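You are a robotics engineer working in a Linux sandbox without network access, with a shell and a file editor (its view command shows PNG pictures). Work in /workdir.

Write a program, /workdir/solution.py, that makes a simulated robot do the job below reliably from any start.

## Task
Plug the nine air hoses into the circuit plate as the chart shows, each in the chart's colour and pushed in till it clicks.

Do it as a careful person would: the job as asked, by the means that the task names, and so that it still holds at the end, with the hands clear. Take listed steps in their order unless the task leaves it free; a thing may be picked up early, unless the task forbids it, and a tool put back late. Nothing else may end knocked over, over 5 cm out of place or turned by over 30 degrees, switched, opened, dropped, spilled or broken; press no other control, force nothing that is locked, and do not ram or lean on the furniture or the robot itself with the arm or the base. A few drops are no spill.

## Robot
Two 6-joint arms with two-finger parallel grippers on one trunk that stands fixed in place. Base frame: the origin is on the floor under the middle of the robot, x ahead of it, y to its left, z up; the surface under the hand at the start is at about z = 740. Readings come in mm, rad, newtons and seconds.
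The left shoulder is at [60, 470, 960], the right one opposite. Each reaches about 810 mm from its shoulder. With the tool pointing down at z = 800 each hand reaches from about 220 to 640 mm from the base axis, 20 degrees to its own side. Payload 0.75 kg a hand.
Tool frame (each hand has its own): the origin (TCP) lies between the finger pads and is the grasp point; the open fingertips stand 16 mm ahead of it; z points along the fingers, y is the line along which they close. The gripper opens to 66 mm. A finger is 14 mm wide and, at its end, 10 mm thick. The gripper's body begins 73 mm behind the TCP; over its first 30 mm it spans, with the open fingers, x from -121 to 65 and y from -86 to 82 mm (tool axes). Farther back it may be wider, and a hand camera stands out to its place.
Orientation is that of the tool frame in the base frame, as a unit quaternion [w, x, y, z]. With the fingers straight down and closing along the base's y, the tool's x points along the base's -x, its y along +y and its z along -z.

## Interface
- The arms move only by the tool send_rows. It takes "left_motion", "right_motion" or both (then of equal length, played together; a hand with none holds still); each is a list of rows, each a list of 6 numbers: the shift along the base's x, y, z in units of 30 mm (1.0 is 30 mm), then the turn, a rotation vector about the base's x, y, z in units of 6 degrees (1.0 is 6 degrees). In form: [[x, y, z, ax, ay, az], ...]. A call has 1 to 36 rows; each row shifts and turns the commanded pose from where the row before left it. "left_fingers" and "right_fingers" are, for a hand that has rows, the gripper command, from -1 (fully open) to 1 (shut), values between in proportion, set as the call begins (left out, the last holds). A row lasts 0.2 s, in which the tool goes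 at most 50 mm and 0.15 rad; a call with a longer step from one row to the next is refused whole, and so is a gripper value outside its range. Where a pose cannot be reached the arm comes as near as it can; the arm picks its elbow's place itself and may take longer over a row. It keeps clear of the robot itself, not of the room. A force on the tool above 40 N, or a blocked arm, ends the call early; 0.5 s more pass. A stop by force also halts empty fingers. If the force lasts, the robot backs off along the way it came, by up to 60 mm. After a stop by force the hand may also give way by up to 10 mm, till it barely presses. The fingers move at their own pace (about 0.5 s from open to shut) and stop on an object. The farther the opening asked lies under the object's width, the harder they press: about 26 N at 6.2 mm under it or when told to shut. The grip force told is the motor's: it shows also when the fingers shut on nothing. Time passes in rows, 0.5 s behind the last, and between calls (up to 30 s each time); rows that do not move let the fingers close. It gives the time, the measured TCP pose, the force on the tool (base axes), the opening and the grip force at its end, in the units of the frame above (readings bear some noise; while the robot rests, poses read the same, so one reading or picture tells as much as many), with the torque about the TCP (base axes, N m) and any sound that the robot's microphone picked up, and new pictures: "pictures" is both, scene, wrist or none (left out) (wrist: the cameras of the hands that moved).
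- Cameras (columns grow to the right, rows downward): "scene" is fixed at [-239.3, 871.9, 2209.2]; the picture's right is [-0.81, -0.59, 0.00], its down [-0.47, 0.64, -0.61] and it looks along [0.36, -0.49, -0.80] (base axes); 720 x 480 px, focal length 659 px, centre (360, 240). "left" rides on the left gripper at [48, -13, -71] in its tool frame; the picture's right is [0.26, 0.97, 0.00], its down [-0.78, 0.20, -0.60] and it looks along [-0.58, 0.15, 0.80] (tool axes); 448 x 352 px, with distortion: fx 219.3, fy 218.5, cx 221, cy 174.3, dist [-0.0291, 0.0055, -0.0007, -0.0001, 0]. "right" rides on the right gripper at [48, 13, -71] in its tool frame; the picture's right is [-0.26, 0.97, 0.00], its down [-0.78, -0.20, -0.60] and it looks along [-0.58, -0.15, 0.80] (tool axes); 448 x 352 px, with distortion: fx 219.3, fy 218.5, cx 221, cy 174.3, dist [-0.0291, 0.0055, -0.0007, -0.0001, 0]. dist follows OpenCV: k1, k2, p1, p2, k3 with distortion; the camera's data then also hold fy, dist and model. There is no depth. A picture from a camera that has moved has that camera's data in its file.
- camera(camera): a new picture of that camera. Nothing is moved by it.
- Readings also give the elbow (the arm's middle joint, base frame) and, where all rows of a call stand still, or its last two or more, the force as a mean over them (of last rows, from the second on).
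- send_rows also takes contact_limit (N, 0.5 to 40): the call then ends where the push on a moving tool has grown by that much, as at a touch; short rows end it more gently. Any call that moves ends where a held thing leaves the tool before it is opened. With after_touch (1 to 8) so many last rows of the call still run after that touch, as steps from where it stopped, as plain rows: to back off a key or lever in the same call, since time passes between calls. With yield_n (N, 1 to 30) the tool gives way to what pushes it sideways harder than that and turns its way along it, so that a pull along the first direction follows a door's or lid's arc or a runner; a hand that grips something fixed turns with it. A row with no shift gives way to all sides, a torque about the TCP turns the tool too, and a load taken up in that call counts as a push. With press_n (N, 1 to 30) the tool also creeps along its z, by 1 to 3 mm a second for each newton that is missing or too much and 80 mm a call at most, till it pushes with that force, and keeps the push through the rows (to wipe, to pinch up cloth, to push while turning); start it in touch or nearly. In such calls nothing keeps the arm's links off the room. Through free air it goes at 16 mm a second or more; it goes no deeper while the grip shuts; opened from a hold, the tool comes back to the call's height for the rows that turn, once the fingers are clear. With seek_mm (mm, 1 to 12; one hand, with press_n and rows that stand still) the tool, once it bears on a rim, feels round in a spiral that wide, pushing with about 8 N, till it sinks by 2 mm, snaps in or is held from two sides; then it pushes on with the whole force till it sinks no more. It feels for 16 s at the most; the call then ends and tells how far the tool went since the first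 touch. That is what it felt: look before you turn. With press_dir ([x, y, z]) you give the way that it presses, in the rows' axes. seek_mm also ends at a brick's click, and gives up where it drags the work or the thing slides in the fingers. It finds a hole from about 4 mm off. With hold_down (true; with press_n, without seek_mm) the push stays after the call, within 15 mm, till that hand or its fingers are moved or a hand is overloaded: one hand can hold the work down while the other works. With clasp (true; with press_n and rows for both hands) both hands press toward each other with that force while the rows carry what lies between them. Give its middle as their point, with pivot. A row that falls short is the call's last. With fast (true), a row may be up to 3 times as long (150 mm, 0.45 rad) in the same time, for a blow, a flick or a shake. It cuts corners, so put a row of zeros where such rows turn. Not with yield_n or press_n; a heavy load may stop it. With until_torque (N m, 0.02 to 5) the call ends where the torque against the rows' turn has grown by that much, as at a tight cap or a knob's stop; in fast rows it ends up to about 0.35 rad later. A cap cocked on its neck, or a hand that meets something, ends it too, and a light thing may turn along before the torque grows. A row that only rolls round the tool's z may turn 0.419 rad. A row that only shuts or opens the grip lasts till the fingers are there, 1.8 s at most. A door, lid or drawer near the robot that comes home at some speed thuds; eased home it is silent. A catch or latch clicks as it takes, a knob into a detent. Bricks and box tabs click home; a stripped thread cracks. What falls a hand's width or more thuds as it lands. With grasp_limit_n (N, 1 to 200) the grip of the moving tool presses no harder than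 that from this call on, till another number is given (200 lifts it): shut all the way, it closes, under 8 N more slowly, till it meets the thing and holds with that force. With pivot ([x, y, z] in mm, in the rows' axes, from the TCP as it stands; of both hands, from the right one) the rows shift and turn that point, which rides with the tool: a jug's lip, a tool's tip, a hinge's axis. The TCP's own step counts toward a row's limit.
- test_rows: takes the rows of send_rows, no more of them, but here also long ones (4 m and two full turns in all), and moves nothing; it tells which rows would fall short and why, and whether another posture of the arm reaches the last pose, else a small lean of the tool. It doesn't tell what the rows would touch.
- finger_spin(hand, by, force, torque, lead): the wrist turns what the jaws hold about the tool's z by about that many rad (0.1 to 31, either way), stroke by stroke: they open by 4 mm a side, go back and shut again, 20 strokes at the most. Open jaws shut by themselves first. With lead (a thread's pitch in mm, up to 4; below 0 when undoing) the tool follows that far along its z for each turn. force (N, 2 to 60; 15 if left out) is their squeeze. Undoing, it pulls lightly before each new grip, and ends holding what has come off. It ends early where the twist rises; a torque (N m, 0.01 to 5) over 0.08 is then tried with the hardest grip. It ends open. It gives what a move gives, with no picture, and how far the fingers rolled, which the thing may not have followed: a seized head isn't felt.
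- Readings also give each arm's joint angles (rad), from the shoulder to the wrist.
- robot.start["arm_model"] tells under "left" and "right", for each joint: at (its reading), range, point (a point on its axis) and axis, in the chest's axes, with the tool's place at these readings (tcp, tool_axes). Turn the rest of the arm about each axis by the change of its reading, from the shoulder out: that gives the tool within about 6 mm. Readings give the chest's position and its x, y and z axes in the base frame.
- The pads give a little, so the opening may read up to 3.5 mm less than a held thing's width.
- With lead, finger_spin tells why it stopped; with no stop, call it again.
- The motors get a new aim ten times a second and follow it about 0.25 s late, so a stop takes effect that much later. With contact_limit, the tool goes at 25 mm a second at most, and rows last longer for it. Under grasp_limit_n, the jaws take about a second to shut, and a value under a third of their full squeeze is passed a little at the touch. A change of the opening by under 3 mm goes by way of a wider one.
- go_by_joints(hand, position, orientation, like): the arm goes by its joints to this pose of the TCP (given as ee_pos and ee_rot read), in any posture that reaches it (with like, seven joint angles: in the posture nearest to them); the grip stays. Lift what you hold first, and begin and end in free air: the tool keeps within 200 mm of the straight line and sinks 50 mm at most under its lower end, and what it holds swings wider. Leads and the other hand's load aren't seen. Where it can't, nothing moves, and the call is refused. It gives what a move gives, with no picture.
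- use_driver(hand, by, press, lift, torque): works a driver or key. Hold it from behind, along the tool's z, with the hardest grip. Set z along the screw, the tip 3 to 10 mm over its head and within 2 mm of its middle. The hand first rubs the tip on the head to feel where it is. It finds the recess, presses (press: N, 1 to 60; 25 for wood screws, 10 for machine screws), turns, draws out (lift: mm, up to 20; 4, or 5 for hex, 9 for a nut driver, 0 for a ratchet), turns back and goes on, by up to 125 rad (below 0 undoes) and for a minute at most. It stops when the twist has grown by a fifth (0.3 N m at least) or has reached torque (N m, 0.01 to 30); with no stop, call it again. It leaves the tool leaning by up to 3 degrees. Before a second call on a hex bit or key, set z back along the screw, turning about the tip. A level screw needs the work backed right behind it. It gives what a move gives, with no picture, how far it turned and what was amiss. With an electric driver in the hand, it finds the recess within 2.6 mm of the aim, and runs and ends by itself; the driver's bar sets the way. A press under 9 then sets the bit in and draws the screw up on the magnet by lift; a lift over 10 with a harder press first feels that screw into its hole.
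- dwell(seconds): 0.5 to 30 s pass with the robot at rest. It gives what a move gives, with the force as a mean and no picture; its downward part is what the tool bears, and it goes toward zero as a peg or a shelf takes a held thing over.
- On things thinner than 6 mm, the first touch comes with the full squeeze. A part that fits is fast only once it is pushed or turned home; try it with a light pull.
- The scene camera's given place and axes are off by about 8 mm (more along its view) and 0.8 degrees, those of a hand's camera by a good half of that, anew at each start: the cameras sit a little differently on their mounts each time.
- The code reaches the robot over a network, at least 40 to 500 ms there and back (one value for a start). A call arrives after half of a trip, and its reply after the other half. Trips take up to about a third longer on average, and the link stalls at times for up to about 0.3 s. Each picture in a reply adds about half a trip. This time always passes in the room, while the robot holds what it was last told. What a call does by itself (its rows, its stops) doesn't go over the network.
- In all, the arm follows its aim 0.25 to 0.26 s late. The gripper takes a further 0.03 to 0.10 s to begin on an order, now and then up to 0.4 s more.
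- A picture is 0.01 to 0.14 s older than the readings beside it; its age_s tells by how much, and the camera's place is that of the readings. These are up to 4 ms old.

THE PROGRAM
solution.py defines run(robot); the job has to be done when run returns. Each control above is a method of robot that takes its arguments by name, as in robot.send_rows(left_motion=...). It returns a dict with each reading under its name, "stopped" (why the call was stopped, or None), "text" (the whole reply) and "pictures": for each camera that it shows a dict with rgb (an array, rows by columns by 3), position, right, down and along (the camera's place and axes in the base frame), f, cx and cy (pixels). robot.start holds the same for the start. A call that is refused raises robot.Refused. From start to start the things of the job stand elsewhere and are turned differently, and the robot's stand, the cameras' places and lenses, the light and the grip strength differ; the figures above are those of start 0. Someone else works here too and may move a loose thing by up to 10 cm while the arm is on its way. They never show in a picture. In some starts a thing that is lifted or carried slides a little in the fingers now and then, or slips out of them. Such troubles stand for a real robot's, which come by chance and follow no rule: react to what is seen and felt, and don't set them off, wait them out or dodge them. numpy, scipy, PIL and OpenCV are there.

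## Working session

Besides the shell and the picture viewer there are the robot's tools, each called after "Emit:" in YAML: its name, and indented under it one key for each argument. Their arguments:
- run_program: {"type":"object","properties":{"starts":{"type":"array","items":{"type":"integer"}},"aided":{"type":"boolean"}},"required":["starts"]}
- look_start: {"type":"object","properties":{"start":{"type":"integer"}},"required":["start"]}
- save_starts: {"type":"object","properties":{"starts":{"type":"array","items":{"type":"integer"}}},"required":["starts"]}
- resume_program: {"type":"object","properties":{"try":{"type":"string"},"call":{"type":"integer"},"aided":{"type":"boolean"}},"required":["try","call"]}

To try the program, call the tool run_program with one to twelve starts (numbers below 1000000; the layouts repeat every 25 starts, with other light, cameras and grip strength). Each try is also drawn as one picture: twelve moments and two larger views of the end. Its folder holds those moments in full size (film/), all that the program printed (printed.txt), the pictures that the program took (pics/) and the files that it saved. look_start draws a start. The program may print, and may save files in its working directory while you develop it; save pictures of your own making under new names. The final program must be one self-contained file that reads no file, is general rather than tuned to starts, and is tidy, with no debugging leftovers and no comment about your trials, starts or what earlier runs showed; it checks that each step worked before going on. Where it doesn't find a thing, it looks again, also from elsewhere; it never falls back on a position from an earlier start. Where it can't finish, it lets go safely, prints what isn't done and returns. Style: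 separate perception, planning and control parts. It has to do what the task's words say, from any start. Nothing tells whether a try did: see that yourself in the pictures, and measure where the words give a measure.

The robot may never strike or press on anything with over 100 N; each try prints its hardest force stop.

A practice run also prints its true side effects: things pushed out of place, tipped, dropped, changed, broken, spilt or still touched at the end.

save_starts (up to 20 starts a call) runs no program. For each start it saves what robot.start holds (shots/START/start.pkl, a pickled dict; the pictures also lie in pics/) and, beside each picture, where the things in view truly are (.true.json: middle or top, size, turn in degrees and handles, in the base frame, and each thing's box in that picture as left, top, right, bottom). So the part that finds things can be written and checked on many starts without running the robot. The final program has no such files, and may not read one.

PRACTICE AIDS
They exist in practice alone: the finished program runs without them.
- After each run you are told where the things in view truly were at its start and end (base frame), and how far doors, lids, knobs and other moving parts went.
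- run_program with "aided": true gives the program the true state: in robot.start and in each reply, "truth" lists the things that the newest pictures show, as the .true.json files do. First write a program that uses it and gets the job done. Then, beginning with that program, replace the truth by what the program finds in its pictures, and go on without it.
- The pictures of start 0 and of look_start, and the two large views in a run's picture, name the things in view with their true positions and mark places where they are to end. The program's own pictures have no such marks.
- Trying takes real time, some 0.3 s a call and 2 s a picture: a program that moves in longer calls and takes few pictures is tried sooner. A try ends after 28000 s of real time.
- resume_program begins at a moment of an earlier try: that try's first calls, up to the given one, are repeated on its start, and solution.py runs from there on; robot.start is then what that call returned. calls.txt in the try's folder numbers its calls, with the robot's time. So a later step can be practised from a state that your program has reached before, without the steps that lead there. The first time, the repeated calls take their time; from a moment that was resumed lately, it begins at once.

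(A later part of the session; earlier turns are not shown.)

```bash
cd /workdir && cat src/d_plan.py
```

```text
# =============================================================================
# Planning: postures, obstacles and routes
# =============================================================================

FULL_OPENING = 66.0
PICK_OPENING = 28.0
RELEASE_OPENING = 26.0
HOLDING = 2 * BARREL_RADIUS


class Trouble(Exception):
    """A step did not work out."""


def shortfall(value, wanted):
    return np.maximum(wanted - value, 0.0) ** 2


def cheapest(options, further=lambda option: 0.0):
    """The best of (cost, option) pairs; further(option) is a cost on top, worked out only where it matters."""
    best = (np.inf, None)
    for cost, option in sorted(options, key=lambda pair: pair[0]):
        if cost > best[0] - 0.7:
            break
        best = min(best, (cost + further(option), option), key=lambda pair: pair[0])
    return best


def chosen(pair, purpose):
    if pair[1] is None:
        raise Trouble(f'no way found to {purpose}')
    return pair[1]


def strain(q, precise=False):
    """The cost of a posture near the arm's limits or folded up on itself; precise work also needs a bent wrist."""
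    return (150 * shortfall(q[2], 0.7) + 400 * shortfall(2.5, q[2]) + 2000 * shortfall(JOINT_HIGH[1] - q[1], 0.17)
            + 0.3 * abs(q[3]) + 40 * np.sum(shortfall(2.4, np.abs(q[[3, 5]]))) + precise * 300 * shortfall(abs(q[4]), 0.3))


def postures_near(hand, pose):
    """The postures for a pose, drawn towards the shoulder as far as is needed to reach it easily."""
    homeward = unit(np.r_[(SHOULDER[hand] - pose.p)[:2], 0])
    for distance in range(0, 400, 10):
        options = [q for q in postures(hand, pose.shifted(homeward * distance)) if q[2] > 0.62]
        if options:
            return options
    raise Trouble(f'the {hand} arm cannot reach {pose.p.round()}')


def posture_near(hand, pose, like=None):
    return min(postures_near(hand, pose), key=lambda q: strain(q) if like is None else norm(q - like))


def shifted_posture(hand, q, shift):
    """The posture like q that has the hand shifted, as far as the arm reaches."""
    return posture_near(hand, forward(hand, q).shifted(shift), q)


def straight_path(hand, start, goal, count=12):
    """Postures along the straight way from the posture `start` to the pose `goal`."""
    origin = forward(hand, start)
    step, path = origin.step_to(goal), [start]
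    for share in np.arange(1, count + 1) / count:
        q = nearest_posture(hand, origin.moved(step * share), path[-1], 0.0)
        if q is None or np.abs(q - path[-1]).max() > 1.5:
            return [start, posture_near(hand, goal, start)]
        path.append(q)
    return path


def along(path, share):
    """The posture a share of the way along a list of postures."""
    place = share * (len(path) - 1)
    index = min(int(place), len(path) - 2)
    return path[index] + (place - index) * (path[index + 1] - path[index])


def stretches(paths, first, last):
    """The parts of some hands' paths between two shares of the way."""
    return {hand: [along(path, share) for share in np.linspace(first, last, 17)] for hand, path in paths.items()}


@lru_cache(None)
def hand_shape(hand, opening, padding=0.0):
    """Boxes (middles and half sizes) that cover a hand, and points on their edges, in its tool frame."""
    camera = -13 * SIDE[hand]
    boxes = [[(-27, -86, -112), (22, 86, -76)], [(30, camera - 16, -98), (62, camera + 16, -72)],
             [(-121, -28, -140), (-60, 28, -105)], [(-60, -38, -235), (38, 38, -105)]]
    for sign in (1, -1):
        for half, thickness, back, front in ((7, 10, -6, FINGERTIP), (17, 16, -28, -6), (28, 27, -76, -28)):
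            inner, outer = sorted((sign * opening / 2, sign * (opening / 2 + thickness)))
            boxes.append([(-half, inner, back), (half, outer, front)])
    middles, halves = np.mean(boxes, axis=1), np.diff(boxes, axis=1)[:, 0] / 2
    halves[:4] += padding
    edges = np.array([s for s in itertools.product((-1, 0, 1), repeat=3) if s.count(0) < 2])
    return middles, halves, (middles[:, None] + halves[:, None] * edges).reshape(-1, 3)


def gaps_to_hand(hand, pose, opening, points, padding=0.0):
    """Signed distances from points to a hand."""
    middles, halves, _ = hand_shape(hand, opening, padding)
    beyond = np.abs(pose.to_local(points)[:, None] - middles) - halves
    return (np.linalg.norm(np.maximum(beyond, 0), axis=2) + np.minimum(beyond.max(2), 0)).min(1)


def hand_points(hand, pose, opening, padding=0.0):
    return pose.to_world(hand_shape(hand, opening, padding)[2])


def clash(poses, openings):
    """The cost of the hands coming near each other; their bodies need more room than their fingers."""
    if norm(poses['left'].p - poses['right'].p) > 450:
        return 0.0
    gap = min(gaps_to_hand(hand, poses[hand], openings[hand],
                           hand_points(other, poses[other], openings[other], 8), 8).min() for hand, other in OTHER.items())
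    return 0.5 * shortfall(gap, 8)


def platform_gap(hand, pose, opening):
    """The distance between a hand and the robot's own platform."""
    if pose.p[0] > PLATFORM_EDGE[0] + 250 or pose.p[2] > PLATFORM_EDGE[2] + 180:
        return np.inf
    edge = PLATFORM_EDGE + np.outer(pose.p[1] + np.arange(-200, 201, 10), [0, 1, 0])
    beyond = (hand_points(hand, pose, opening) - PLATFORM_EDGE)[:, [0, 2]]
    return min(gaps_to_hand(hand, pose, opening, edge).min(), beyond.max(1).min())


def slack(length, plugs):
    """How much longer a hose is than the way between two plugs."""
    first, second = (plug.point(-BARREL_HALF - FERRULE_LENGTH - 15) for plug in plugs)
    return length - norm(first - second)


def tautness(length, plugs):
    """The cost of stretching a hose between two plugs."""
    return 0.3 * shortfall(slack(length, plugs), 50)


def hose_room(plugs, length):
    """Points of the room that a hose takes between two upright plugs: its arch, leaning either way, and the eye in it."""
    first, second = (plug.tail for plug in plugs)
    t = np.linspace(0, 1, 13)[:, None]
    chord = first + (second - first) * t * t * (3 - 2 * t)
    rises = np.arange(20, 130, 5)[:, None, None] * (4 * t * (1 - t)) ** 0.7
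    lengths = np.linalg.norm(np.diff(chord + rises * UP, axis=1), axis=2).sum(1)
    rise, aside = rises[np.argmin(np.abs(lengths - length))], 0.35 * unit(np.cross(second - first, UP))
    return np.vstack([(chord + rise * lean)[1:-1] for lean in (UP, 0.94 * UP + aside, 0.94 * UP - aside, 0.6 * UP)])


def entanglement(hand, pose, opening, hose):
    """The cost of a hand's nearness to the points of hoses."""
    return 0.01 * shortfall(gaps_to_hand(hand, pose, opening, hose), 15).sum() if len(hose) else 0.0


def plug_over(port, height):
    """An upright plug whose tip is `height` over a port's mouth."""
    return Plug(port + (height + PIN_LENGTH + BARREL_HALF) * UP, -UP)


def seated_plug(port):
    return plug_over(port, -PIN_LENGTH)


class Scene:
    """What the hands have to keep clear of: table, wall, chart, plate and the hoses plugged so far."""

    def __init__(self, plate, seated=(), setbacks=(), boxes=PLATE_OUTLINE):
        self.plate = plate
        self.boxes = boxes
        self.seated = set(seated)
        self.setbacks = setbacks        # (hand, pose) at which a step has failed; the next plan differs
        self.plugs = np.array([self.port(name) + height * UP for name in seated for height in (8, 19, 29)])
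        self.hoses = np.vstack([np.empty((0, 3))] + [self.hose(ports[0]) for _, *ports in CHART])

    def port(self, name):
        return self.plate.to_world(PORT_LAYOUT[PORT_NAMES.index(name)])

    def hose(self, name):
        """The room taken by the hose of a port, if both its ends are in."""
        colour, *ports = next(hose for hose in CHART if name in hose)
        if not self.seated.issuperset(ports):
            return np.empty((0, 3))
        return hose_room([seated_plug(self.port(port)) for port in ports], HOSE_LENGTH[colour])

    def with_ports(self, *names):
        return Scene(self.plate, self.seated.union(names), self.setbacks)

    def seated_plugs(self):
        return [seated_plug(self.port(name)) for name in self.seated]

    def in_detail(self):
        return Scene(self.plate, self.seated, self.setbacks, PLATE_PARTS)

    def clearances(self, points):
        """How far points are over the table and the plate's fittings, and from the chart and the wall."""
        x, y, z = self.plate.to_local(points).T
        height = z + PORT_HEIGHT
        beyond = (np.array([x, x, y, y, z]).T[:, None] - self.boxes) * [-1, 1, -1, 1, 1]
        return np.array([height, beyond.max(2).min(1),
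                         np.maximum((225 - x) * 0.87 + height * 0.5, np.abs(y) - 250), y + 555]).min(1)

    def crowding(self, hand, pose, opening):
        """The cost of a hand's nearness to all that."""
        cost = shortfall(self.clearances(hand_points(hand, pose, opening)), [-1, 4, 15, 5]) @ [2, 1, 0.5, 0.1]
        cost += 0.5 * shortfall(platform_gap(hand, pose, opening), 12)
        if len(self.plugs):
            cost += 0.5 * shortfall(gaps_to_hand(hand, pose, opening, self.plugs).reshape(-1, 3).min(1) - 7, 10).sum()
        cost += entanglement(hand, pose, opening, self.hoses)
        cost += sum(12 * np.exp(-norm(pose.step_to(failed) / ([35] * 3 + [0.3] * 3)) ** 2)
                    for failing, failed in self.setbacks if failing == hand)
        return float(cost)

    def obstruction(self, plug):
        """The cost of a carried plug's nearness to all that."""
        points = np.array([plug.tip, plug.centre])
        cost = shortfall(self.clearances(points)[1], 12)
        for others, weight in ((self.plugs, 0.3), (self.hoses, 0.03)):
            if len(others):
                cost += weight * shortfall(np.linalg.norm(others[:, None] - points, axis=2).min(), 22)
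        return float(cost)


def route(scene, starts, goals, openings, load):
    """Lists of postures that take the hands to `goals`, which gives each moving hand postures to choose from.

    load(poses, openings) is the cost of the hose in hand.
    """
    def effort(paths):
        return sum(np.abs(np.diff(path, axis=0)).sum() + strain(path[-1]) for path in paths.values())

    def risk(paths):
        total = 0.0
        for share in np.linspace(0, 1, 20)[1:-1]:
            poses = {hand: forward(hand, along(paths[hand], share) if hand in paths else starts[hand]) for hand in HANDS}
            total += clash(poses, openings) + load(poses, openings) + sum(
                scene.crowding(hand, poses[hand], openings[hand]) + 0.1 * shortfall(poses[hand].p[2], floors[hand])
                for hand in paths)
        return total / 4

    def detour(hand, path, rise, retreat, shares):
        start, goal = (forward(hand, q) for q in path)
        vias = []
        for share in shares:
            q = along(path, share)
            pose = forward(hand, q)
            place = start.p + share * (goal.p - start.p) + rise * UP + retreat * unit(SHOULDER[hand] - pose.p)
            try:
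                vias.append(posture_near(hand, Pose(place, pose.R), q))
            except Trouble:
                vias.append(q)
        return [path[0], *vias, path[1]]

    floors = {hand: min(forward(hand, starts[hand]).p[2], forward(hand, goals[hand][0]).p[2]) - 5 for hand in goals}
    direct = [{hand: [starts[hand], q] for hand, q in zip(goals, choice)} for choice in itertools.product(*goals.values())]
    detours = [{hand: detour(hand, path, rise, retreat, shares) for hand, path in paths.items()}
               for paths in sorted(direct, key=effort)[:2] for shares in ((0.25, 0.75), (0.05, 0.95))
               for rise, retreat in ((0, 0), (50, 0), (110, 0), (0, 30), (50, 50))]
    return cheapest([(effort(paths), paths) for paths in direct + detours], risk)[1]


# =============================================================================
# Planning: picking, handing over and plugging in
# =============================================================================

GRIP_ANGLE = np.radians(54)     # between the fingers and a held plug's pin
NECK = 40.0                     # how far behind a barrel's middle a helping hand holds the hose
HANDOVER_Z = 985.0              # of a hanging plug: over all plugged hoses
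HANG_AHEAD = 72.0               # how far ahead of the holding hand the free plug hangs
# The stages in which a hand comes up to a hanging plug: how far back it is along its fingers, and on the level.
STAND_OFFS = ((90, 10), (18, 18), (0, 0))


def grip_at(centre, angle, ahead=0.0):
    """A plug as it sits between the fingers, in the tool's frame."""
    axis = np.array([np.sin(angle), 0, np.cos(angle)])
    return Plug(centre + ahead * axis, axis)


def grip_angle(grip):
    return float(np.arctan2(grip.axis[0], grip.axis[2]))


def table_grip(angle):
    """The grip on a lying plug that has the fingertips' lower corners on the table."""
    depth = FINGER_HALF * abs(np.cos(angle)) + FINGERTIP * np.sin(angle) - BARREL_RADIUS - 0.5
    return grip_at([0, 0, depth / np.sin(angle)], angle)


def neck_grip(angle):
    return grip_at([0, 0, 5.0], angle, NECK)


AIR_GRIP = grip_at([1.5, 0, 9.5], GRIP_ANGLE)
NECK_GRIP = neck_grip(GRIP_ANGLE)


def by_the_neck(grip):
    return grip.centre @ grip.axis > 0.8 * NECK


def free_length(colour, *grips):
    """A hose's length; held by the neck, it is like a shorter one held by the plug."""
    return HOSE_LENGTH[colour] - (NECK - 6) * sum(by_the_neck(grip) for grip in grips)


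def fit_for_plugging(grip):
    """Whether the fingers hold the barrel well, and they and the camera stay clear of the port."""
    foremost, deepest = np.array([[FINGER_HALF, 0, FINGERTIP], [-FINGER_HALF, 0, FINGERTIP]]) - grip.centre
    return (abs(grip_angle(grip) - GRIP_ANGLE + 0.02) < 0.2 and -2 < foremost @ grip.axis < BARREL_HALF - 1
            and np.cross(deepest, grip.axis)[1] > 2.5)


def pose_around(plug, grip, azimuth):
    """The tool's pose that has `plug` at `grip` in its frame, with the fingers closing across `azimuth`."""
    def frame(axis, across):
        across = unit(across - (across @ axis) * axis)
        return np.column_stack([across[[1, 2, 0]] * axis[[2, 0, 1]] - across[[2, 0, 1]] * axis[[1, 2, 0]], across, axis])

    R = frame(plug.axis, about_z(azimuth)[:, 1]) @ frame(grip.axis, np.array([0, 1.0, 0])).T
    return Pose(plug.centre - R @ grip.centre, R)


def azimuths(hand, first, last, step):
    """Directions for a hand's fingers, given in degrees from straight ahead towards the other arm."""
    return -SIDE[hand] * np.radians(np.arange(first, last + 1, step))


def places_round(place, radii, heights):
    return [place + radius * about_z(turn)[:, 0] + height * UP
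            for radius in radii for turn in np.radians(np.arange(0, 360, 30)) for height in heights]


def rest_postures(scene, hand):
    return postures_near(hand, Pose([scene.plate.p[0] - 30, 330 * SIDE[hand], 1030], leaning(-0.3 * SIDE[hand], 0.2)))


def on_bench(scene, place):
< truncated lines 341-348 >
...15, 30, 45]):
        R = leaning(heading(place - SHOULDER[hand]) * max(tilt, 0) / 0.8, tilt)
        pose = Pose(place - R @ (np.array([48.0, 0, -71]) + distance * np.array([-0.34, 0, 0.94])), R)
        if any(q[2] > 0.6 for q in postures(hand, pose)):
            break
    return postures_near(hand, pose)


def plan_pick(scene, plugs, neighbours):
    """The easiest of some lying plugs to pick: cost and (plug, hand, grip, posture)."""
    options = []
    for plug, hand, angle in itertools.product(plugs, HANDS, (GRIP_ANGLE, GRIP_ANGLE + 0.09, np.pi / 2)):
        grip = table_grip(angle)
        pose = pose_around(plug, grip, heading(-plug.axis))
        points = np.array([other.point(s) for other in neighbours if other is not plug for s in (-15, 0, 15)])
        hemmed = shortfall(gaps_to_hand(hand, pose, PICK_OPENING, points), 11).sum() if len(points) else 0
        cost = (scene.crowding(hand, pose, PICK_OPENING) + hemmed + 80 * (angle - GRIP_ANGLE)
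                + 30 * (1 - plug.quality) + 150 * plug.doubtful + 2 * abs(heading(-plug.axis)))
        options += [(cost + strain(q, True), (plug, hand, grip, q)) for q in postures(hand, pose)]
    return cheapest(options)


def plan_retrieval(scene, plug, reaching):
    """The easiest way to take a plug, however it lies, by its barrel or its neck: cost and (plug, hand, grip, posture).

    `reaching` is each hand's cost of getting the plug to its port; a hand that takes the neck leaves that to the other.
    """
    def further(option):
        _, hand, _, q = option
        return sum(scene.crowding(hand, stand_off(forward(hand, q), (back, 0)), PICK_OPENING) for back in (0, 30))

    options = []
    for hand, angle, azimuth in itertools.product(HANDS, GRIP_ANGLE + np.arange(4) * 0.3, np.radians(range(0, 360, 15))):
        for grip, cost in ((table_grip(angle), reaching[hand]), (neck_grip(angle), reaching[OTHER[hand]] + 10)):
            pose = pose_around(plug, grip, azimuth)
            if pose.R[2, 2] < -0.4:
                options += [(cost + 25 * (angle - GRIP_ANGLE) + 30 * (1 - plug.quality) + 60 * plug.doubtful
                             + strain(q, True), (plug, hand, grip, q)) for q in postures(hand, pose)]
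    return cheapest(options, further)


def hanging_pose(length, grip, place, azimuth):
    """The pose of a hand that holds one end of a hose so that the other end's plug hangs near `place`."""
    R = leaning(azimuth, grip_angle(grip) - np.radians(38))
    return Pose(place - HANG_AHEAD * about_z(azimuth)[:, 0] + (length - 28) * UP, R)


def lifted_posture(hand, q, length):
    """The posture, turned from q as little as will do, in which a hand has lifted a picked hose clear of everything."""
    pose, options = forward(hand, q), []
    place = np.r_[pose.p[:2], HANDOVER_Z + length - 28]
    for tilt, inward, roll in itertools.product((0.3, 0.6, 0.9), range(0, 200, 20), (-0.5, 0, 0.5)):
        fingers = leaning(heading(place - SHOULDER[hand]), tilt)[:, 2]
        turn = rotation(unit(np.cross(pose.R[:, 2], fingers)) * angle_between(pose.R[:, 2], fingers))
        lifted = Pose(place - inward * unit(fingers * [1, 1, 0]), turn @ pose.R @ about_z(roll))
        options += [(norm(other - q) + 0.01 * inward + 3 * tilt + 100 * shortfall(other[2], 0.85), other)
                    for other in postures(hand, lifted, 0.1)]
    return chosen(cheapest(options), 'lift the hose')


def hose_load(scene, colour, grips, anchors):
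    """The cost of the hose in hand as a function of the hands' poses and openings."""
    def load(poses, openings):
        ends = [seated_plug(scene.port(name)) for name in anchors] + [AIR_GRIP.carried(poses[hand]) for hand in grips]
        cost = sum(scene.obstruction(grip.carried(poses[hand])) for hand, grip in grips.items())
        if len(ends) == 1:
            hanging = Plug(np.r_[ends[0].point(-HANG_AHEAD)[:2], ends[0].centre[2] - length + 28], -UP)
            cost += scene.obstruction(hanging)
            hose = np.linspace(ends[0].point(-HANG_AHEAD), hanging.centre, 12)
        else:
            cost += tautness(length, ends)
            hose = hose_room(ends, length)
        return cost + sum(3 * entanglement(hand, poses[hand], openings[hand] if hand in grips else FULL_OPENING, hose)
                          for hand in HANDS if len(ends) == 2 or hand not in grips)

    length = free_length(colour, *grips.values()) if grips else 0
    return load if grips else lambda poses, openings: 0.0


def way_back(scene, hand, pose, opening):
    """Where an empty hand draws back to: along its fingers if there is room, else more steeply."""
    shifts = [rise * UP - back * pose.R[:, 2] for back, rise in ((60, 0), (50, 20), (30, 40), (0, 50))]
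    return min((pose.shifted(shift) for shift in shifts), key=lambda goal: 0.2 * (goal.p - pose.p)[2] + sum(
        scene.crowding(hand, pose.shifted(share * (goal.p - pose.p)), opening) for share in (0.5, 1)))


def grasp_target(plug, grip):
    """What to aim the grip at: a hanging hose curves from the plug's tail towards the upright."""
    if not by_the_neck(grip):
        return plug
    axis = unit(plug.axis - UP)
    return Plug(plug.tail + (BARREL_HALF + FERRULE_LENGTH) * axis, axis)


def stand_off(pose, stage):
    fingers = pose.R[:, 2]
    return pose.shifted(-stage[0] * fingers - stage[1] * unit(fingers * [1, 1, 0]))


class Handover:
    """The holder's posture that lets a plug hang at `place`, and the way the other hand comes for it."""

    def __init__(self, holder, holding, place, grip, azimuth, taking):
        self.holder, self.taker = holder, OTHER[holder]
        self.holding, self.place, self.grip, self.azimuth, self.taking = holding, place, grip, azimuth, taking

    def crowding(self, scene, hose=()):
        """The cost of the hands' nearness to each other, to the scene and to the points of their own hose."""
        held, taking = forward(self.holder, self.holding), forward(self.taker, self.taking)
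        waiting = nearest_posture(self.taker, stand_off(taking, STAND_OFFS[0]), self.taking)
        cost = (2 * scene.crowding(self.holder, held, HOLDING) + 3 * entanglement(self.holder, held, HOLDING, hose)
                + scene.obstruction(Plug(self.place, -UP)) + (100 if waiting is None else strain(waiting)))
        for stage in STAND_OFFS:
            pose = stand_off(taking, stage)
            cost += 0.5 * (scene.crowding(self.taker, pose, FULL_OPENING) + entanglement(self.taker, pose, FULL_OPENING, hose)
                           + clash({self.holder: held, self.taker: pose}, {self.holder: HOLDING, self.taker: FULL_OPENING}))
        return cost


def handovers(holder, hold, place, grip):
    """The handovers at one place with their cost in strain; hold(place, azimuth) is the holder's pose."""
    taker = OTHER[holder]
    holds = [(strain(q), azimuth, q) for azimuth in azimuths(holder, 25, 100, 15)
             for q in postures(holder, hold(place, azimuth))]
    takes = [(2 * strain(q, True) + 40 * shortfall(abs(q[4]), 0.5) + 20 * shortfall(q[2], 1.0), azimuth, q)
             for azimuth in azimuths(taker, 25, 115, 15) for q in postures(taker, pose_around(Plug(place, -UP), grip, azimuth))]
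    return [(a + b + 10 * shortfall(abs(azimuth - holding_azimuth), 2.4), Handover(holder, holding, place, grip, azimuth, taking))
            for a, holding_azimuth, holding in holds for b, azimuth, taking in takes]


def plan_handover(scene, colour, holder, held, grip, site):
    """Where, near `site`, to let a hose hang so that the other hand can take its free end with `grip`."""
    def hold(place, azimuth):
        return hanging_pose(free_length(colour, held), held, place, azimuth)

    places = [np.array([scene.plate.p[0] + x, y, HANDOVER_Z]) for x in (-20, 20, 60) for y in range(-200, 201, 40)]
    return cheapest([(cost + 0.02 * norm((place - site)[:2]), option) for place in places
                     for cost, option in handovers(holder, hold, place, grip)], lambda option: option.crowding(scene))


def plan_anchored_handover(scene, colour, holder, held, name):
    """Where to hold a hose whose other end is in the port `name`, to pass from its neck to its plug or back."""
    def hold(place, azimuth):
        return pose_around(Plug(place, -UP), held, azimuth)

    def ends(place):
        return [seated, Plug(place + (NECK - 6) * UP, -UP)]

    seated, length = seated_plug(scene.port(name)), free_length(colour, NECK_GRIP)
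    grip = AIR_GRIP if by_the_neck(held) else NECK_GRIP
    places = [(tautness(length, ends(place)) + scene.obstruction(Plug(place, -UP))
               + 0.002 * shortfall(place[2] - seated.centre[2], 110), place)
              for place in places_round(seated.centre, (50, 75, 100), range(35, 140, 20))]
    return cheapest([(base + cost, option) for base, place in places if base < 30
                     for cost, option in handovers(holder, hold, place, grip)],
                    lambda option: option.crowding(scene, hose_room(ends(option.place), length)))


class Way:
    """One hand's way down to a port with its plug, and back without it."""

    def __init__(self, scene, hand, name, grip, azimuth, seated):
        self.hand, self.name, self.grip, self.azimuth, self.seated = hand, name, grip, azimuth, seated
        self.port = scene.port(name)
        pose = forward(hand, seated)
        self.inward = [pose.shifted(rise * UP) for rise in (0, 45, 90)]
        self.outward = [pose.shifted(-back * pose.R[:, 2] + rise * UP)
                        for back, rise in ((0, 0), (30, 0), (60, 0), (60, 45), (60, 90))]

    def over(self, height):
        """The posture that has the hand a height over where the plug is seated."""
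        return shifted_posture(self.hand, self.seated, height * UP)

    def crowding(self, scene, after):
        """The cost of this way; `after` is the scene once the plug is in."""
        pushing = forward(self.hand, self.seated + deflection(self.hand, self.seated, -15 * UP))
        return (np.dot([scene.crowding(self.hand, pose, HOLDING) for pose in self.inward], [1, 0.5, 0.3])
                + 0.5 * shortfall(platform_gap(self.hand, pushing, HOLDING), 10)
                + 2 * entanglement(self.hand, self.inward[0], HOLDING, after.hose(self.name))
                + 0.6 * sum((scene if index < 2 else after).crowding(self.hand, pose, RELEASE_OPENING)
                            for index, pose in enumerate(self.outward)))

    def clash(self, other):
        """The cost of the other hand being at a pose meanwhile."""
        openings = {self.hand: RELEASE_OPENING, OTHER[self.hand]: HOLDING}
        return sum(clash({self.hand: pose, OTHER[self.hand]: other}, openings)
                   for pose in (self.inward[1], self.outward[0], self.outward[3]))


def ways_to(scene, hand, name, grip):
    """A hand's ways to a port as (cost, way), the cheapest first."""
    ways, after = [], scene.with_ports(name)
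    for azimuth in azimuths(hand, -20, 130, 7.5):
        pose = pose_around(seated_plug(scene.port(name)), grip, azimuth)
        q = min(postures(hand, pose), key=strain, default=None)
        if q is not None:
            way = Way(scene, hand, name, grip, azimuth, q)
            ways.append((strain(q, True) + strain(way.over(25), True) + way.crowding(scene, after), way))
    return sorted(ways, key=lambda pair: pair[0])


def plan_first_plug(scene, colour, hand, ports, grips):
    """A hand's way to the first of two ports: cost and (way, the posture in which the other hand holds the hose)."""
    other, seated = OTHER[hand], seated_plug(scene.port(ports[0]))
    length, ways = free_length(colour, grips[other]), ways_to(scene, hand, ports[0], grips[hand])[:6]
    stand_in = AIR_GRIP if by_the_neck(grips[other]) else grips[other]
    waits = []
    for place in places_round(seated.centre, (60, 90, 120), range(55, 180, 25)) if ways else []:
        ends = [seated, Plug(place, -UP)]
        cost = (tautness(length, ends) + 0.002 * shortfall(100, slack(length, ends))
                + 0.02 * norm((place - scene.port(ports[1]))[:2]))
        if cost < 30:
            hose = hose_room(ends, length)
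            for azimuth in azimuths(other, 10, 110, 20):
                pose = pose_around(Plug(place, -UP), stand_in, azimuth)
                waits += [(cost + strain(q), q, pose, hose) for q in postures(other, pose)]

    @lru_cache(None)
    def crowding(index):
        _, _, pose, hose = waits[index]
        return 3 * entanglement(other, pose, HOLDING, hose) + sum(
            weight * scene.crowding(other, pose.shifted(rise * UP), HOLDING)
            + scene.obstruction(grips[other].carried(pose.shifted(rise * UP))) for weight, rise in ((2, 0), (1, 50)))

    def further(option):
        way, index = option
        _, _, pose, hose = waits[index]
        return crowding(index) + (crowding(index) < 100 and way.clash(pose) + 2 * entanglement(hand, way.inward[0], HOLDING, hose))

    cost, best = cheapest([(a + wait[0], (way, index)) for a, way in ways for index, wait in enumerate(waits)], further)
    return cost, best and (best[0], waits[best[1]][1])


def plan_roles(scene, colour, ports):
    """Which hand plugs in where: cost and the two (hand, port) in order. One hand may have to do both."""
    options = []
    for names, hands in itertools.product(itertools.permutations(ports), itertools.product(HANDS, repeat=2)):
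        costs = [cheapest(ways_to(before, hand, name, AIR_GRIP))[0]
                 for before, hand, name in zip((scene, scene.with_ports(names[0])), hands, names)]
        options.append((sum(costs) + 12 * (hands[0] == hands[1]), (names, hands, costs[0])))

    def further(option):
        names, (hand, last), counted = option
        grips = {hand: AIR_GRIP, OTHER[hand]: NECK_GRIP if hand == last else AIR_GRIP}
        cost = plan_first_plug(scene, colour, hand, names, grips)[0] - counted
        if hand == last:
            cost += plan_anchored_handover(scene.with_ports(names[0]), colour, OTHER[hand], NECK_GRIP, names[0])[0]
        return cost

    cost, best = cheapest(options, further)
    return cost, best and list(zip(best[1], best[0]))


class HoleSearch:
    """Where a port's hole probably is, from where the camera puts it, given where the pin has met the rim."""

    STEP = 0.5

    def __init__(self, azimuth):
        marks = np.arange(-6, 6.1, self.STEP)
        ahead, aside = np.meshgrid(marks, marks)
        self.offsets = np.stack([ahead, aside, 0 * ahead], -1) @ about_z(azimuth).T
        spread = ((ahead + 0.7) / 1.3) ** 2 + (aside / 0.8) ** 2
        self.belief = np.exp(-spread / 2) + 0.03 * np.exp(-spread / 12)

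    def best(self):
        chance = ndimage.gaussian_filter(self.belief, 1.0 / self.STEP)
        return self.offsets[np.unravel_index(chance.argmax(), chance.shape)]

    def missed(self, landing):
        distance = np.linalg.norm((self.offsets - landing)[..., :2], axis=-1)
        self.belief *= 1 - 0.95 / (1 + np.exp((distance - 1.8) / 0.3))
```

```bash
cd /workdir && sed -n 338,350p src/d_plan.py; cat src/e_control.py
```

```text
def on_bench(scene, place):
    """Whether a plug can lie at a place; the chart and the next bench have things of the same colours."""
    x, y, _ = scene.plate.to_local(place)
    return -180 < x < 420 and abs(y) < 620 and (place[2] < TABLE_Z + 15 or scene.clearances(place[None])[2] > 25)


def viewing_postures(hand, place, distance):
    """Postures in which the camera has a free view of a place, as much from above as the arm allows."""
    for tilt in np.radians([-20, 0, 15, 30, 45]):
        R = leaning(heading(place - SHOULDER[hand]) * max(tilt, 0) / 0.8, tilt)
        pose = Pose(place - R @ (np.array([48.0, 0, -71]) + distance * np.array([-0.34, 0, 0.94])), R)

# =============================================================================
# Control: moving the arms and taking pictures
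# =============================================================================

ROW_UNITS = np.array([30.0] * 3 + [np.radians(6.0)] * 3)
ROWS_PER_CALL = 36


def finger_command(opening):
    return float(np.clip(1 - 2 * opening / FULL_OPENING, -1, 1))


def fell_short(reply):
    return any('out of reach' in key for key in reply)


class Play:
    """Predicts where the soft joints of an arm come to rest, relative to their command."""

    def __init__(self, hand):
        self.hand = hand
        self.learnt = np.zeros((2, 6))      # for falling and for rising joints

    def lag(self, q, direction):
        """Reading minus command; `direction` runs from -1 (falling) to 1 (rising) for each joint."""
        elbow, wrist, tool = arm_frames(self.hand, q)
        outward = unit(np.r_[(wrist - SHOULDER[self.hand])[:2], 0])
        lever = 0.6 * wrist + 0.4 * tool.p
        sag = np.array([0, 3.7e-5 * (lever - SHOULDER[self.hand]) @ outward,
                        2.7e-5 * (lever - elbow) @ outward, 0, 0, 0])
        friction = np.array([0.003, 0.004, 0.004, 0.003, 0.003, 0.002]) + 0.55 * np.abs(sag)
        rising = (direction + 1) / 2
        return sag - direction * friction + (1 - rising) * self.learnt[0] + rising * self.learnt[1]

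    def observe(self, q, direction, lag):
        surprise = np.clip(lag - self.lag(q, direction), -0.01, 0.01)
        self.learnt += 0.35 * surprise * np.array([direction <= -1, direction >= 1])


class Rig:
    """The robot, moved and read in true poses."""

    def __init__(self, robot):
        self.robot = robot
        self.readings = dict(robot.start)
        self.calibration = Calibration()
        self.play = {hand: Play(hand) for hand in HANDS}
        self.command = {hand: self.read_pose(hand) for hand in HANDS}
        self.adrift = set(HANDS)        # hands whose commanded pose is only estimated
        self.openings = {hand: FULL_OPENING for hand in HANDS}
        self.sounds = ''

    # ---- readings ----

    def take_in(self, reply):
        self.readings.update(reply)
        self.sounds += ' ' + str(reply.get('heard', ''))
        return reply

    def heard(self, sound):
        """Whether a sound has been heard since this was last asked."""
        before, self.sounds = self.sounds, self.sounds.replace(sound, '')
        return before != self.sounds

    def joints(self, hand):
        return joint_angles(self.readings, hand)

    def posture(self, hand):
        return self.joints(hand) + self.calibration.joint_errors(hand)

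    def read_pose(self, hand):
        return Pose(self.readings[hand + '_ee_pos'], from_quaternion(self.readings[hand + '_ee_rot']))

    def pose(self, hand):
        return self.calibration.correction(hand, self.joints(hand)) @ self.read_pose(hand)

    def width(self, hand):
        return float(self.readings[hand + '_width'])

    def force(self, hand):
        return np.array(self.readings[hand + '_ft_force'], float)

    def look(self, hand):
        data = self.take_in(self.robot.camera(camera=hand))['pictures'][hand]
        picture = Picture(hand, data, self.joints(hand))
        picture.pose = self.calibration.camera_pose(picture)
        return picture

    # ---- motion ----

    def send(self, commands, openings=None):
        """Play equally long lists of commanded poses, one list for each hand that takes part."""
        chains = {hand: [self.command[hand]] for hand in commands}
        for poses in zip(*commands.values()):
            steps = [chain[-1].step_to(pose) for chain, pose in zip(chains.values(), poses)]
            parts = 1 + int(max(max(norm(step[:3]) / 48, norm(step[3:]) / 0.145) for step in steps))
            for chain, step in zip(chains.values(), steps):
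                chain += [chain[-1].moved(step * (k + 1) / parts) for k in range(parts)]
        fingers = {hand + '_fingers': finger_command(opening) for hand, opening in (openings or {}).items()}
        self.openings.update(openings or {})
        while True:
            rows = {hand + '_motion': [(a.step_to(b) / ROW_UNITS).tolist() for a, b in zip(chain[:ROWS_PER_CALL], chain[1:])]
                    for hand, chain in chains.items()}
            reply = self.take_in(self.robot.send_rows(pictures='none', **rows, **fingers))
            chains = {hand: chain[ROWS_PER_CALL:] or chain[-1:] for hand, chain in chains.items()}
            self.command.update({hand: chain[0] for hand, chain in chains.items()})
            if reply['stopped'] or fell_short(reply):
                self.command.update({hand: self.command_for(hand, self.joints(hand), np.zeros(6)) for hand in chains})
                self.adrift.update(chains)
                return reply
            if max(map(len, chains.values())) == 1:
                return reply

    def command_for(self, hand, q, direction):
        """The pose to command for the joints, arriving in `direction`, to come to rest at the readings q."""
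        return forward(hand, q - self.play[hand].lag(q, direction))

    def go_by_joints(self, hand, posture):
        """Go to a true posture by an absolute command, after which the commanded pose is known."""
        q = posture - self.calibration.joint_errors(hand)
        pose = self.command_for(hand, q, np.clip((q - self.joints(hand)) / 0.004, -1, 1))
        try:
            reply = self.take_in(self.robot.go_by_joints(
                hand=hand, position=pose.p.tolist(), orientation=to_quaternion(pose.R), like=np.insert(q, 2, 0).tolist()))
        except self.robot.Refused:
            return False
        if reply['stopped']:
            self.command[hand] = self.command_for(hand, self.joints(hand), np.zeros(6))
            self.adrift.add(hand)
        else:
            self.command[hand] = pose
            self.adrift.discard(hand)
        return not reply['stopped']

    def fingers(self, hand, opening):
        self.send({hand: [self.command[hand]] * 3}, {hand: opening})

    def wait(self, seconds):
        self.take_in(self.robot.dwell(seconds=seconds))

    def progress(self, paths):
        """The share of their paths that the hands have come."""
        poses, scale = {hand: self.pose(hand) for hand in paths}, [1] * 3 + [100] * 3
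        return min(np.linspace(0, 1, 51), key=lambda share: sum(
            norm(poses[hand].step_to(forward(hand, along(path, share))) * scale) for hand, path in paths.items()))

    def follow(self, paths, speed, openings=None):
        """Move along paths, each a list of true postures, at up to `speed` mm/s. Returns what went wrong, or None.

        Where rows fall short, mostly at a straight wrist, the arms go on by their joints for a stretch.
        """
        for _ in range(4):
            reply = self.stream(paths, speed, openings)
            if reply['stopped'] or not fell_short(reply):
                return reply['stopped']
            shares = np.minimum(self.progress(paths) + np.arange(0.04, 0.3, 0.02), 1)
            bent = [share for share in shares if all(abs(along(path, share)[4]) > 0.2 for path in paths.values())]
            paths = stretches(paths, (bent or shares[-1:])[0], 1)
            if not all(self.go_by_joints(hand, path[0]) for hand, path in paths.items()):
                break
        return 'the way is out of reach'

    def stream(self, paths, speed, openings):
        """Send paths as rows that start and stop gently and allow for the joints' play."""
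        grid = np.linspace(0, 1, 41)
        effort = np.zeros(len(grid) - 1)
        for hand, path in paths.items():
            qs = np.array([along(path, s) for s in grid])
            poses = [forward(hand, q) for q in qs]
            steps = np.array([a.step_to(b) for a, b in zip(poses, poses[1:])])
            effort = np.max([effort, np.linalg.norm(steps[:, :3], axis=1) / (0.2 * speed),
                             np.linalg.norm(steps[:, 3:], axis=1) / 0.11,
                             np.abs(np.diff(qs, axis=0)).max(1) / 0.2], axis=0)
        done = np.r_[0, np.cumsum(effort + 1e-6)]
        pace = np.minimum(1, np.minimum(*(np.arange(1, int(done[-1]) + 5)[::d] for d in (1, -1))) / 4)
        marks = np.interp(np.cumsum(pace) / pace.sum() * done[-1], done, grid)
        commands, directions = {}, {}
        for hand, path in paths.items():
            errors = self.calibration.joint_errors(hand)
            qs = np.array([along(path, s) for s in np.r_[0, marks]]) - errors
            direction, commands[hand] = np.zeros(6), []
            slack = self.command_for(hand, qs[0], direction).step_to(self.command[hand])
            for before, q, share in zip(qs, qs[1:], np.linspace(1, 0, len(qs))[1:]):
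                direction = np.clip(direction + (q - before) / 0.004, -1, 1)
                commands[hand].append(self.command_for(hand, q, direction).moved(slack * share ** 4))
            directions[hand] = direction
        reply = self.send(commands, openings)
        for hand in set(paths) - self.adrift:
            self.play[hand].observe(self.joints(hand), directions[hand], self.joints(hand) - self.commanded_joints(hand))
        return reply

    def joint_step(self, hand, step):
        """The joints' changes for a small step of the tool (shift and turn), and the direction of each."""
        weights = np.array([1.0] * 3 + [90.0] * 3)
        J = arm_jacobian(hand, self.joints(hand)) * weights[:, None]
        ease = np.diag([10.0, 10.0, 10.0, 25.0, 15.0, 15.0]) ** 2
        change = np.linalg.solve(J.T @ J + ease, J.T @ (step * weights))
        moving = np.abs(change) * np.linalg.norm(J, axis=0) > 0.35
        return change * moving, np.sign(change) * moving

    def nudge(self, hand, step):
        """Make a small step, allowing for the joints' play."""
        q, play = self.joints(hand), self.play[hand]
        change, direction = self.joint_step(hand, step)
        commanded = self.commanded_joints(hand)
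        slack = np.clip((q - commanded - play.lag(q, direction)) * direction, 0, None)
        commanded += change + 0.85 * direction * slack
        stride = self.command[hand].step_to(forward(hand, commanded))
        rows = 2 + int(max(norm(stride[:3]) / 8, norm(stride[3:]) / 0.06))
        reply = self.send({hand: [self.command[hand].moved(stride * (k + 1) / rows) for k in range(rows)]})
        if hand not in self.adrift:
            moved = (self.joints(hand) - q) * direction > 0.0015
            play.observe(q, direction * moved, self.joints(hand) - commanded)
        return reply

    def exert(self, hand, shift, forces):
        """Command a small shift and, on top of it, what the soft joints need to exert one force after the other."""
        q = self.joints(hand)
        change, direction = self.joint_step(hand, np.r_[shift, 0, 0, 0])
        unloaded = q + change - self.play[hand].lag(q, direction)
        poses = [self.command[hand]]
        for force in forces:
            stride = poses[-1].step_to(forward(hand, unloaded + deflection(hand, q, force)))
            rows = 2 + int(max(norm(stride[:3]) / 8, norm(stride[3:]) / 0.06))
            poses += [poses[-1].moved(stride * (k + 1) / rows) for k in range(rows)]
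        return self.send({hand: poses[1:]})

    def commanded_joints(self, hand):
        q = self.joints(hand)
        J = arm_jacobian(hand, q) * np.array([1.0] * 3 + [200.0] * 3)[:, None]
        for _ in range(3):
            gap = forward(hand, q).step_to(self.command[hand]) * ([1.0] * 3 + [200.0] * 3)
            q = q + np.linalg.solve(J.T @ J + 25 * np.eye(6), J.T @ gap)
        return q

    def settle(self, hand, goal, tolerance=1.0, tries=5):
        """Nudge the tool till it is within `tolerance` mm of `goal`; returns the distance left."""
        for _ in range(tries):
            step = self.pose(hand).step_to(goal)
            if norm(step[:3]) < tolerance and norm(step[3:]) < 0.03:
                break
            if self.nudge(hand, step)['stopped']:
                break
        return norm(goal.p - self.pose(hand).p)
```

```bash
cd /workdir && sed -n 1,290p src/f_job.py
```

```text
# =============================================================================
# Control: the skills
# =============================================================================

# Views of the plate for the left hand (mirrored for the right): place from the plate's origin, azimuth and tilt.
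PLATE_VIEWS = [((-30, 90, 108), -20, 0), ((-10, 60, 98), -55, 10), ((0, 60, 68), -80, 45),
               ((-30, 30, 68), -15, 45), ((20, 150, 108), -95, 10)]
# Where to look for hoses on the table, from the plate's origin, for the left hand (mirrored for the right).
TABLE_VIEWS = [(-30, 345), (150, 345), (-60, 460), (130, 460), (-80, 250), (260, 330),
               (60, 260), (40, 420), (250, 480), (-110, 370)]
# Where each hand looks when it checks the plugs, from the plate's origin.
REVIEW_VIEWS = {'left': [(-30, 90), (100, 120)], 'right': [(-20, -20), (50, -130), (110, 10)]}


class Skills:
    """What the two hands can do with a hose. Every skill checks its result and raises Trouble if it fails."""

    def __init__(self, rig):
        self.rig = rig
        self.seated = set()                             # ports that have their plug
        self.grips = {hand: None for hand in HANDS}     # the plug that a hand holds, in its tool frame
        self.colour, self.ports = None, ()              # of the hose in hand
        self.setbacks = []
        self.dropped_at = None                          # where the hose in hand has left the fingers
        self.sighted = {}                               # for each colour, where plugs of it were last seen
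        self.random = np.random.default_rng(0)

    @property
    def scene(self):
        return Scene(self.rig.calibration.plate(), self.seated, self.setbacks)

    def begin(self, colour, ports):
        self.colour, self.ports, self.setbacks, self.dropped_at = colour, ports, [], None

    def setback(self, hand, message):
        """Remember the pose at which a step has failed, and return the Trouble to raise."""
        self.setbacks.append((hand, self.rig.pose(hand)))
        return Trouble(message)

    def holders(self):
        """The hands that hold the hose, going by their openings."""
        for hand, grip in self.grips.items():
            if grip and self.rig.width(hand) < 1.2:
                self.grips[hand], self.dropped_at = None, self.rig.pose(hand).p
            elif grip and self.rig.width(hand) < 5 and not by_the_neck(grip):
                self.grips[hand] = NECK_GRIP
        return [hand for hand in HANDS if self.grips[hand]]

    def require_hold(self, *hands):
        if not set(hands) <= set(self.holders()):
            raise Trouble('the hose has slipped out of the fingers')

    def anchors(self):
        """The ports in which the hose in hand is seated."""
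        return [name for name in self.ports if name in self.seated]

    # ---- moving about ----

    def move(self, paths, speed, openings=None):
        """Follow paths; hands that meet something go back the way they came."""
        mishap = self.rig.follow(paths, speed, openings)
        if mishap:
            troubles = [self.setback(hand, f'a move has failed: {mishap}') for hand in paths]
            if 'left the tool' not in mishap:
                self.rig.follow(stretches(paths, self.rig.progress(paths), 0), 60.0)
            raise troubles[0]

    def travel(self, goals, speed=160.0, openings=None):
        """Take hands to one of their goal postures, clear of the scene and without stretching the hose."""
        rig, scene, grips = self.rig, self.scene, {hand: self.grips[hand] for hand in self.holders()}
        widths = {hand: HOLDING if hand in grips else max(rig.openings[hand], (openings or {}).get(hand, 0))
                  for hand in HANDS}
        paths = route(scene, {hand: rig.posture(hand) for hand in HANDS}, goals, widths,
                      hose_load(scene, self.colour, grips, self.anchors()))
        self.move(paths, min(speed, 120.0) if set(grips) & set(goals) else speed, openings)
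        for hand in rig.adrift & set(goals):
            rig.go_by_joints(hand, paths[hand][-1])

    def glide(self, goals, speed=80.0):
        """Take hands to poses along straight lines."""
        self.move({hand: straight_path(hand, self.rig.posture(hand), goal) for hand, goal in goals.items()}, speed)

    def rest(self, *hands):
        self.travel({hand: rest_postures(self.scene, hand) for hand in hands}, 200.0)

    def withdraw(self, hand):
        """Draw the empty fingers back and go out of the way."""
        self.glide({hand: way_back(self.scene, hand, self.rig.pose(hand), self.rig.openings[hand])})
        self.rest(hand)

    def regroup(self):
        """After a failed step, take empty hands out of the way and raise the others off the plate."""
        rig = self.rig
        rig.wait(1.0)
        holders = self.holders()
        for hand in HANDS:
            if hand not in holders and norm(rig.pose(hand).p - forward(hand, rest_postures(self.scene, hand)[0]).p) > 30:
                rig.fingers(hand, max(rig.openings[hand], RELEASE_OPENING))
                self.withdraw(hand)
        rise = TABLE_Z + PORT_HEIGHT + 70 - min((rig.pose(hand).p[2] for hand in holders), default=np.inf)
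        if rise > 5:
            self.glide({hand: rig.pose(hand).shifted(rise * UP) for hand in holders}, 60.0)
        for hand in holders:
            self.inspect_grip(hand)

    # ---- looking ----

    def survey(self, hand):
        """Find the plate and calibrate an arm on its ports."""
        calibration, good = self.rig.calibration, 0
        for count, (place, azimuth, tilt) in enumerate(PLATE_VIEWS * 4):
            offset = np.multiply(place, [1, SIDE[hand], 1]) + (count >= 5) * self.random.uniform([-60, -60, 0], 60)
            pose = Pose(calibration.plate().p + offset, leaning(np.radians(azimuth) * SIDE[hand], np.radians(tilt)))
            self.travel({hand: postures_near(hand, pose)}, 200.0)
            picture = self.rig.look(hand)
            good += calibration.search(picture) if good < 2 else len(calibration.learn(picture, 8)) >= 3
            if good == len(PLATE_VIEWS):
                calibration.refit()
                return self.rest(hand)
        raise Trouble(f'the {hand} camera does not find the plate')

    def find_hose(self):
        """Look over the table, first where the colour was last seen, till a plug that can be picked is in view."""
        scene, lead = self.scene, self.sighted.get(self.colour)
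        views = [np.r_[scene.plate.p[:2] + [x, y * side], TABLE_Z] for x, y in TABLE_VIEWS for side in (-1, 1)]
        if lead is not None:
            views = [lead] + sorted(views, key=lambda view: norm(view - lead))
        options, visited = [], []
        while views and len(visited) < 30 and cheapest(options)[0] >= 15 * min(len(options), 8):
            visited.append(views.pop(0))
            hand = 'left' if visited[-1][1] > scene.plate.p[1] else 'right'
            self.travel({hand: viewing_postures(hand, visited[-1], 235)}, 200.0, {hand: FULL_OPENING})
            picture = self.rig.look(hand)
            plugs = {colour: [plug for plug in lying_plugs(picture, colour) if on_bench(scene, plug.centre)]
                     for colour in TINTS}
            for colour in plugs:
                places = [plug.centre for plug in plugs[colour] if not plug.doubtful]
                if places:
                    self.sighted[colour] = np.mean(places, axis=0)
            options.append(plan_pick(scene, plugs[self.colour], sum(plugs.values(), [])))
            views = [plug.centre for plug in plugs[self.colour]
                     if min(norm(plug.centre - place) for place in visited) > 50][:1] + views
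        return cheapest(options)[1]

    def find_loose(self, centre, reaching):
        """Look round a place for a plug of the hose in hand, however it lies, that is in no port."""
        rig, scene, options = self.rig, self.scene.in_detail(), []
        for count, place in enumerate([centre] + places_round(centre, [110], [0])[::2], 1):
            hand = 'left' if place[1] > 0 else 'right'
            self.travel({hand: viewing_postures(hand, place, 260)}, 200.0, {hand: FULL_OPENING})
            pictures = [rig.look(hand)]
            self.travel({hand: [shifted_posture(hand, rig.posture(hand), 70 * SIDE[hand] * rig.pose(hand).R[:, 1])]})
            pictures.append(rig.look(hand))
            self.rest(hand)
            for plug in loose_plugs(pictures, self.colour, scene.seated_plugs()):
                distance, height = norm(plug.centre - centre), plug.centre[2] - TABLE_Z
                foreign = self.anchors() and (height < 13 or distance > HOSE_LENGTH[self.colour] + 20)
                note('loose', P(plug), plug.doubtful, foreign)
                if on_bench(scene, plug.centre) and not foreign:
                    cost, option = plan_retrieval(scene, plug, reaching)
                    note('cost', cost)
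                    options.append((cost + 0.1 * distance + 40 * (height < 22), option))
            if cheapest(options)[0] < 25 + 15 * count:
                break
        return chosen(cheapest([option for option in options if option[0] < 250]), f'take the loose {self.colour} hose')

    def review(self):
        """Look over the plate; a port that is seen to be empty counts as not done."""
        colours = {name: colour for colour, *ports in CHART for name in ports}
        for hand, views in REVIEW_VIEWS.items():
            for view in views:
                scene = self.scene
                self.travel({hand: viewing_postures(hand, scene.plate.to_world([*view, 0]), 260)}, 200.0, {hand: FULL_OPENING})
                picture = self.rig.look(hand)
                self.seated -= {name for name in self.seated if find_port(picture, scene.port(name), 3) is not None
                                and not shows_barrel(picture, colours[name], seated_plug(scene.port(name)))}
            self.rest(hand)

    def sight_hanging(self, hand, expected):
        """The free plug of the hose that the other hand holds; it may still be swinging."""
        for _ in range(3):
            self.require_hold(OTHER[hand])
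            plug = hanging_plug(self.rig.look(hand), self.colour, expected, 70, self.scene.seated_plugs())
            note('hanging', plug and P(plug))
            if plug:
                return plug
            self.rig.wait(1.5)
        raise self.setback(hand, 'the hanging plug is not in view')

    def inspect_grip(self, hand, picture=None):
        """Measure anew how the plug sits in the fingers."""
        if not by_the_neck(self.grips[hand]):
            picture = picture or self.rig.look(hand)
            self.grips[hand] = held_plug(picture, self.colour, self.rig.pose(hand), self.grips[hand])
        return self.grips[hand]

    # ---- taking hold and letting go ----

    def close(self, hand, plug):
        """Shut the fingers on a plug or on its hose's neck."""
        grip = plug.carried(self.rig.pose(hand).inverse())
        self.rig.fingers(hand, 0)
        narrowest, widest = (1.2, 10) if by_the_neck(grip) else (9.5, 16)
        if not narrowest < self.rig.width(hand) < widest:
            raise self.setback(hand, 'the fingers have missed the plug')
        self.grips[hand] = grip
        self.inspect_grip(hand)

    def pick(self, plug, hand, grip, q):
        """Pick a hose off the table by one plug and lift it till it hangs."""
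        rig = self.rig
        if rig.pose(OTHER[hand]).p[2] < 1000:
            self.rest(OTHER[hand])
        self.travel({hand: [shifted_posture(hand, q, 50 * UP)]}, openings={hand: PICK_OPENING})
        for height in (14, 5):
            seen = [(norm(other.centre - plug.centre), other) for other in lying_plugs(rig.look(hand), self.colour)]
            distance, other = cheapest(seen)
            if distance < 20 and other.doubtful and other.axis @ plug.axis < 0:
                other = other.reversed()
            if distance > 20 or other.axis @ plug.axis < 0.8:
                self.setbacks.append((hand, forward(hand, q)))
                raise Trouble('the plug is not where it was')
            plug = other
            goal = pose_around(plug, grip, heading(-plug.axis))
            if height > 10:
                self.glide({hand: goal.shifted(height * UP)}, 60.0)
            else:
                rig.settle(hand, goal.shifted(height * UP), 1.5, 2)
        rig.settle(hand, goal, 1.2, 2)
        self.close(hand, plug)
        self.glide({hand: goal.shifted(70 * UP - 25 * plug.axis)})
        self.lift(hand)

    def lift(self, hand):
        q = self.rig.posture(hand)
        self.move({hand: [q, lifted_posture(hand, q, HOSE_LENGTH[self.colour])]}, 120.0)
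        self.require_hold(hand)

    def retrieve(self, centre, reaching):
        """Take hold again of a hose that has come to rest near a place on the plate."""
        rig = self.rig
        plug, hand, grip, q = self.find_loose(centre, reaching)
        note('retrieve', P(plug), hand, P(grip), q)
        planned = forward(hand, q)
        azimuth = heading(planned.R[:, 1]) - np.pi / 2
        self.travel({hand: [posture_near(hand, stand_off(planned, (70, 0)), q)]}, openings={hand: PICK_OPENING})
        for back in (30, 8):
            self.glide({hand: stand_off(pose_around(plug, grip, azimuth), (back, 0))}, 50.0)
            plug = fit_plug([rig.look(hand)], self.colour, plug, near_prior(plug, 2.5, 0.06), 10)
            note('refit', P(plug))
            if plug.quality < 0.3:
                self.setbacks.append((hand, planned))
                raise Trouble('the plug is not where it was')
        rig.settle(hand, pose_around(plug, grip, azimuth), 1.5, 3)
        self.close(hand, plug)
        self.glide({hand: rig.pose(hand).shifted(60 * UP + 0.15 * (centre - plug.centre))}, 50.0)
        if not self.anchors():
            self.lift(hand)

    def hand_over(self, handover):
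        """Let the free plug hang where planned and take hold of it with the other hand."""
        rig, taker, grip, azimuth = self.rig, handover.taker, handover.grip, handover.azimuth
        self.travel({handover.holder: [handover.holding]})

        def goal():
            return pose_around(grasp_target(plug, grip), grip, azimuth)

        def sight():
            if self.anchors() and by_the_neck(grip):
                return self.grips[handover.holder].carried(rig.pose(handover.holder))
            return self.sight_hanging(taker, plug)

        plug = Plug(handover.place, -UP)
        self.travel({taker: [posture_near(taker, stand_off(goal(), STAND_OFFS[0]), handover.taking)]},
                    openings={taker: FULL_OPENING})
        plug = sight()
        for stage, calm in zip(STAND_OFFS[1:], (12, 6)):
            for _ in range(4):
                self.glide({taker: stand_off(goal(), stage)})
                before, plug = plug, sight()
                if norm(plug.centre - before.centre) < calm:
                    break
                rig.wait(1.0)
        rig.settle(taker, goal(), 1.5, 3)
        self.close(taker, grasp_target(plug, grip))
        if not self.anchors():
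            self.glide({handover.holder: rig.pose(handover.holder).shifted(-45 * UP)})
```

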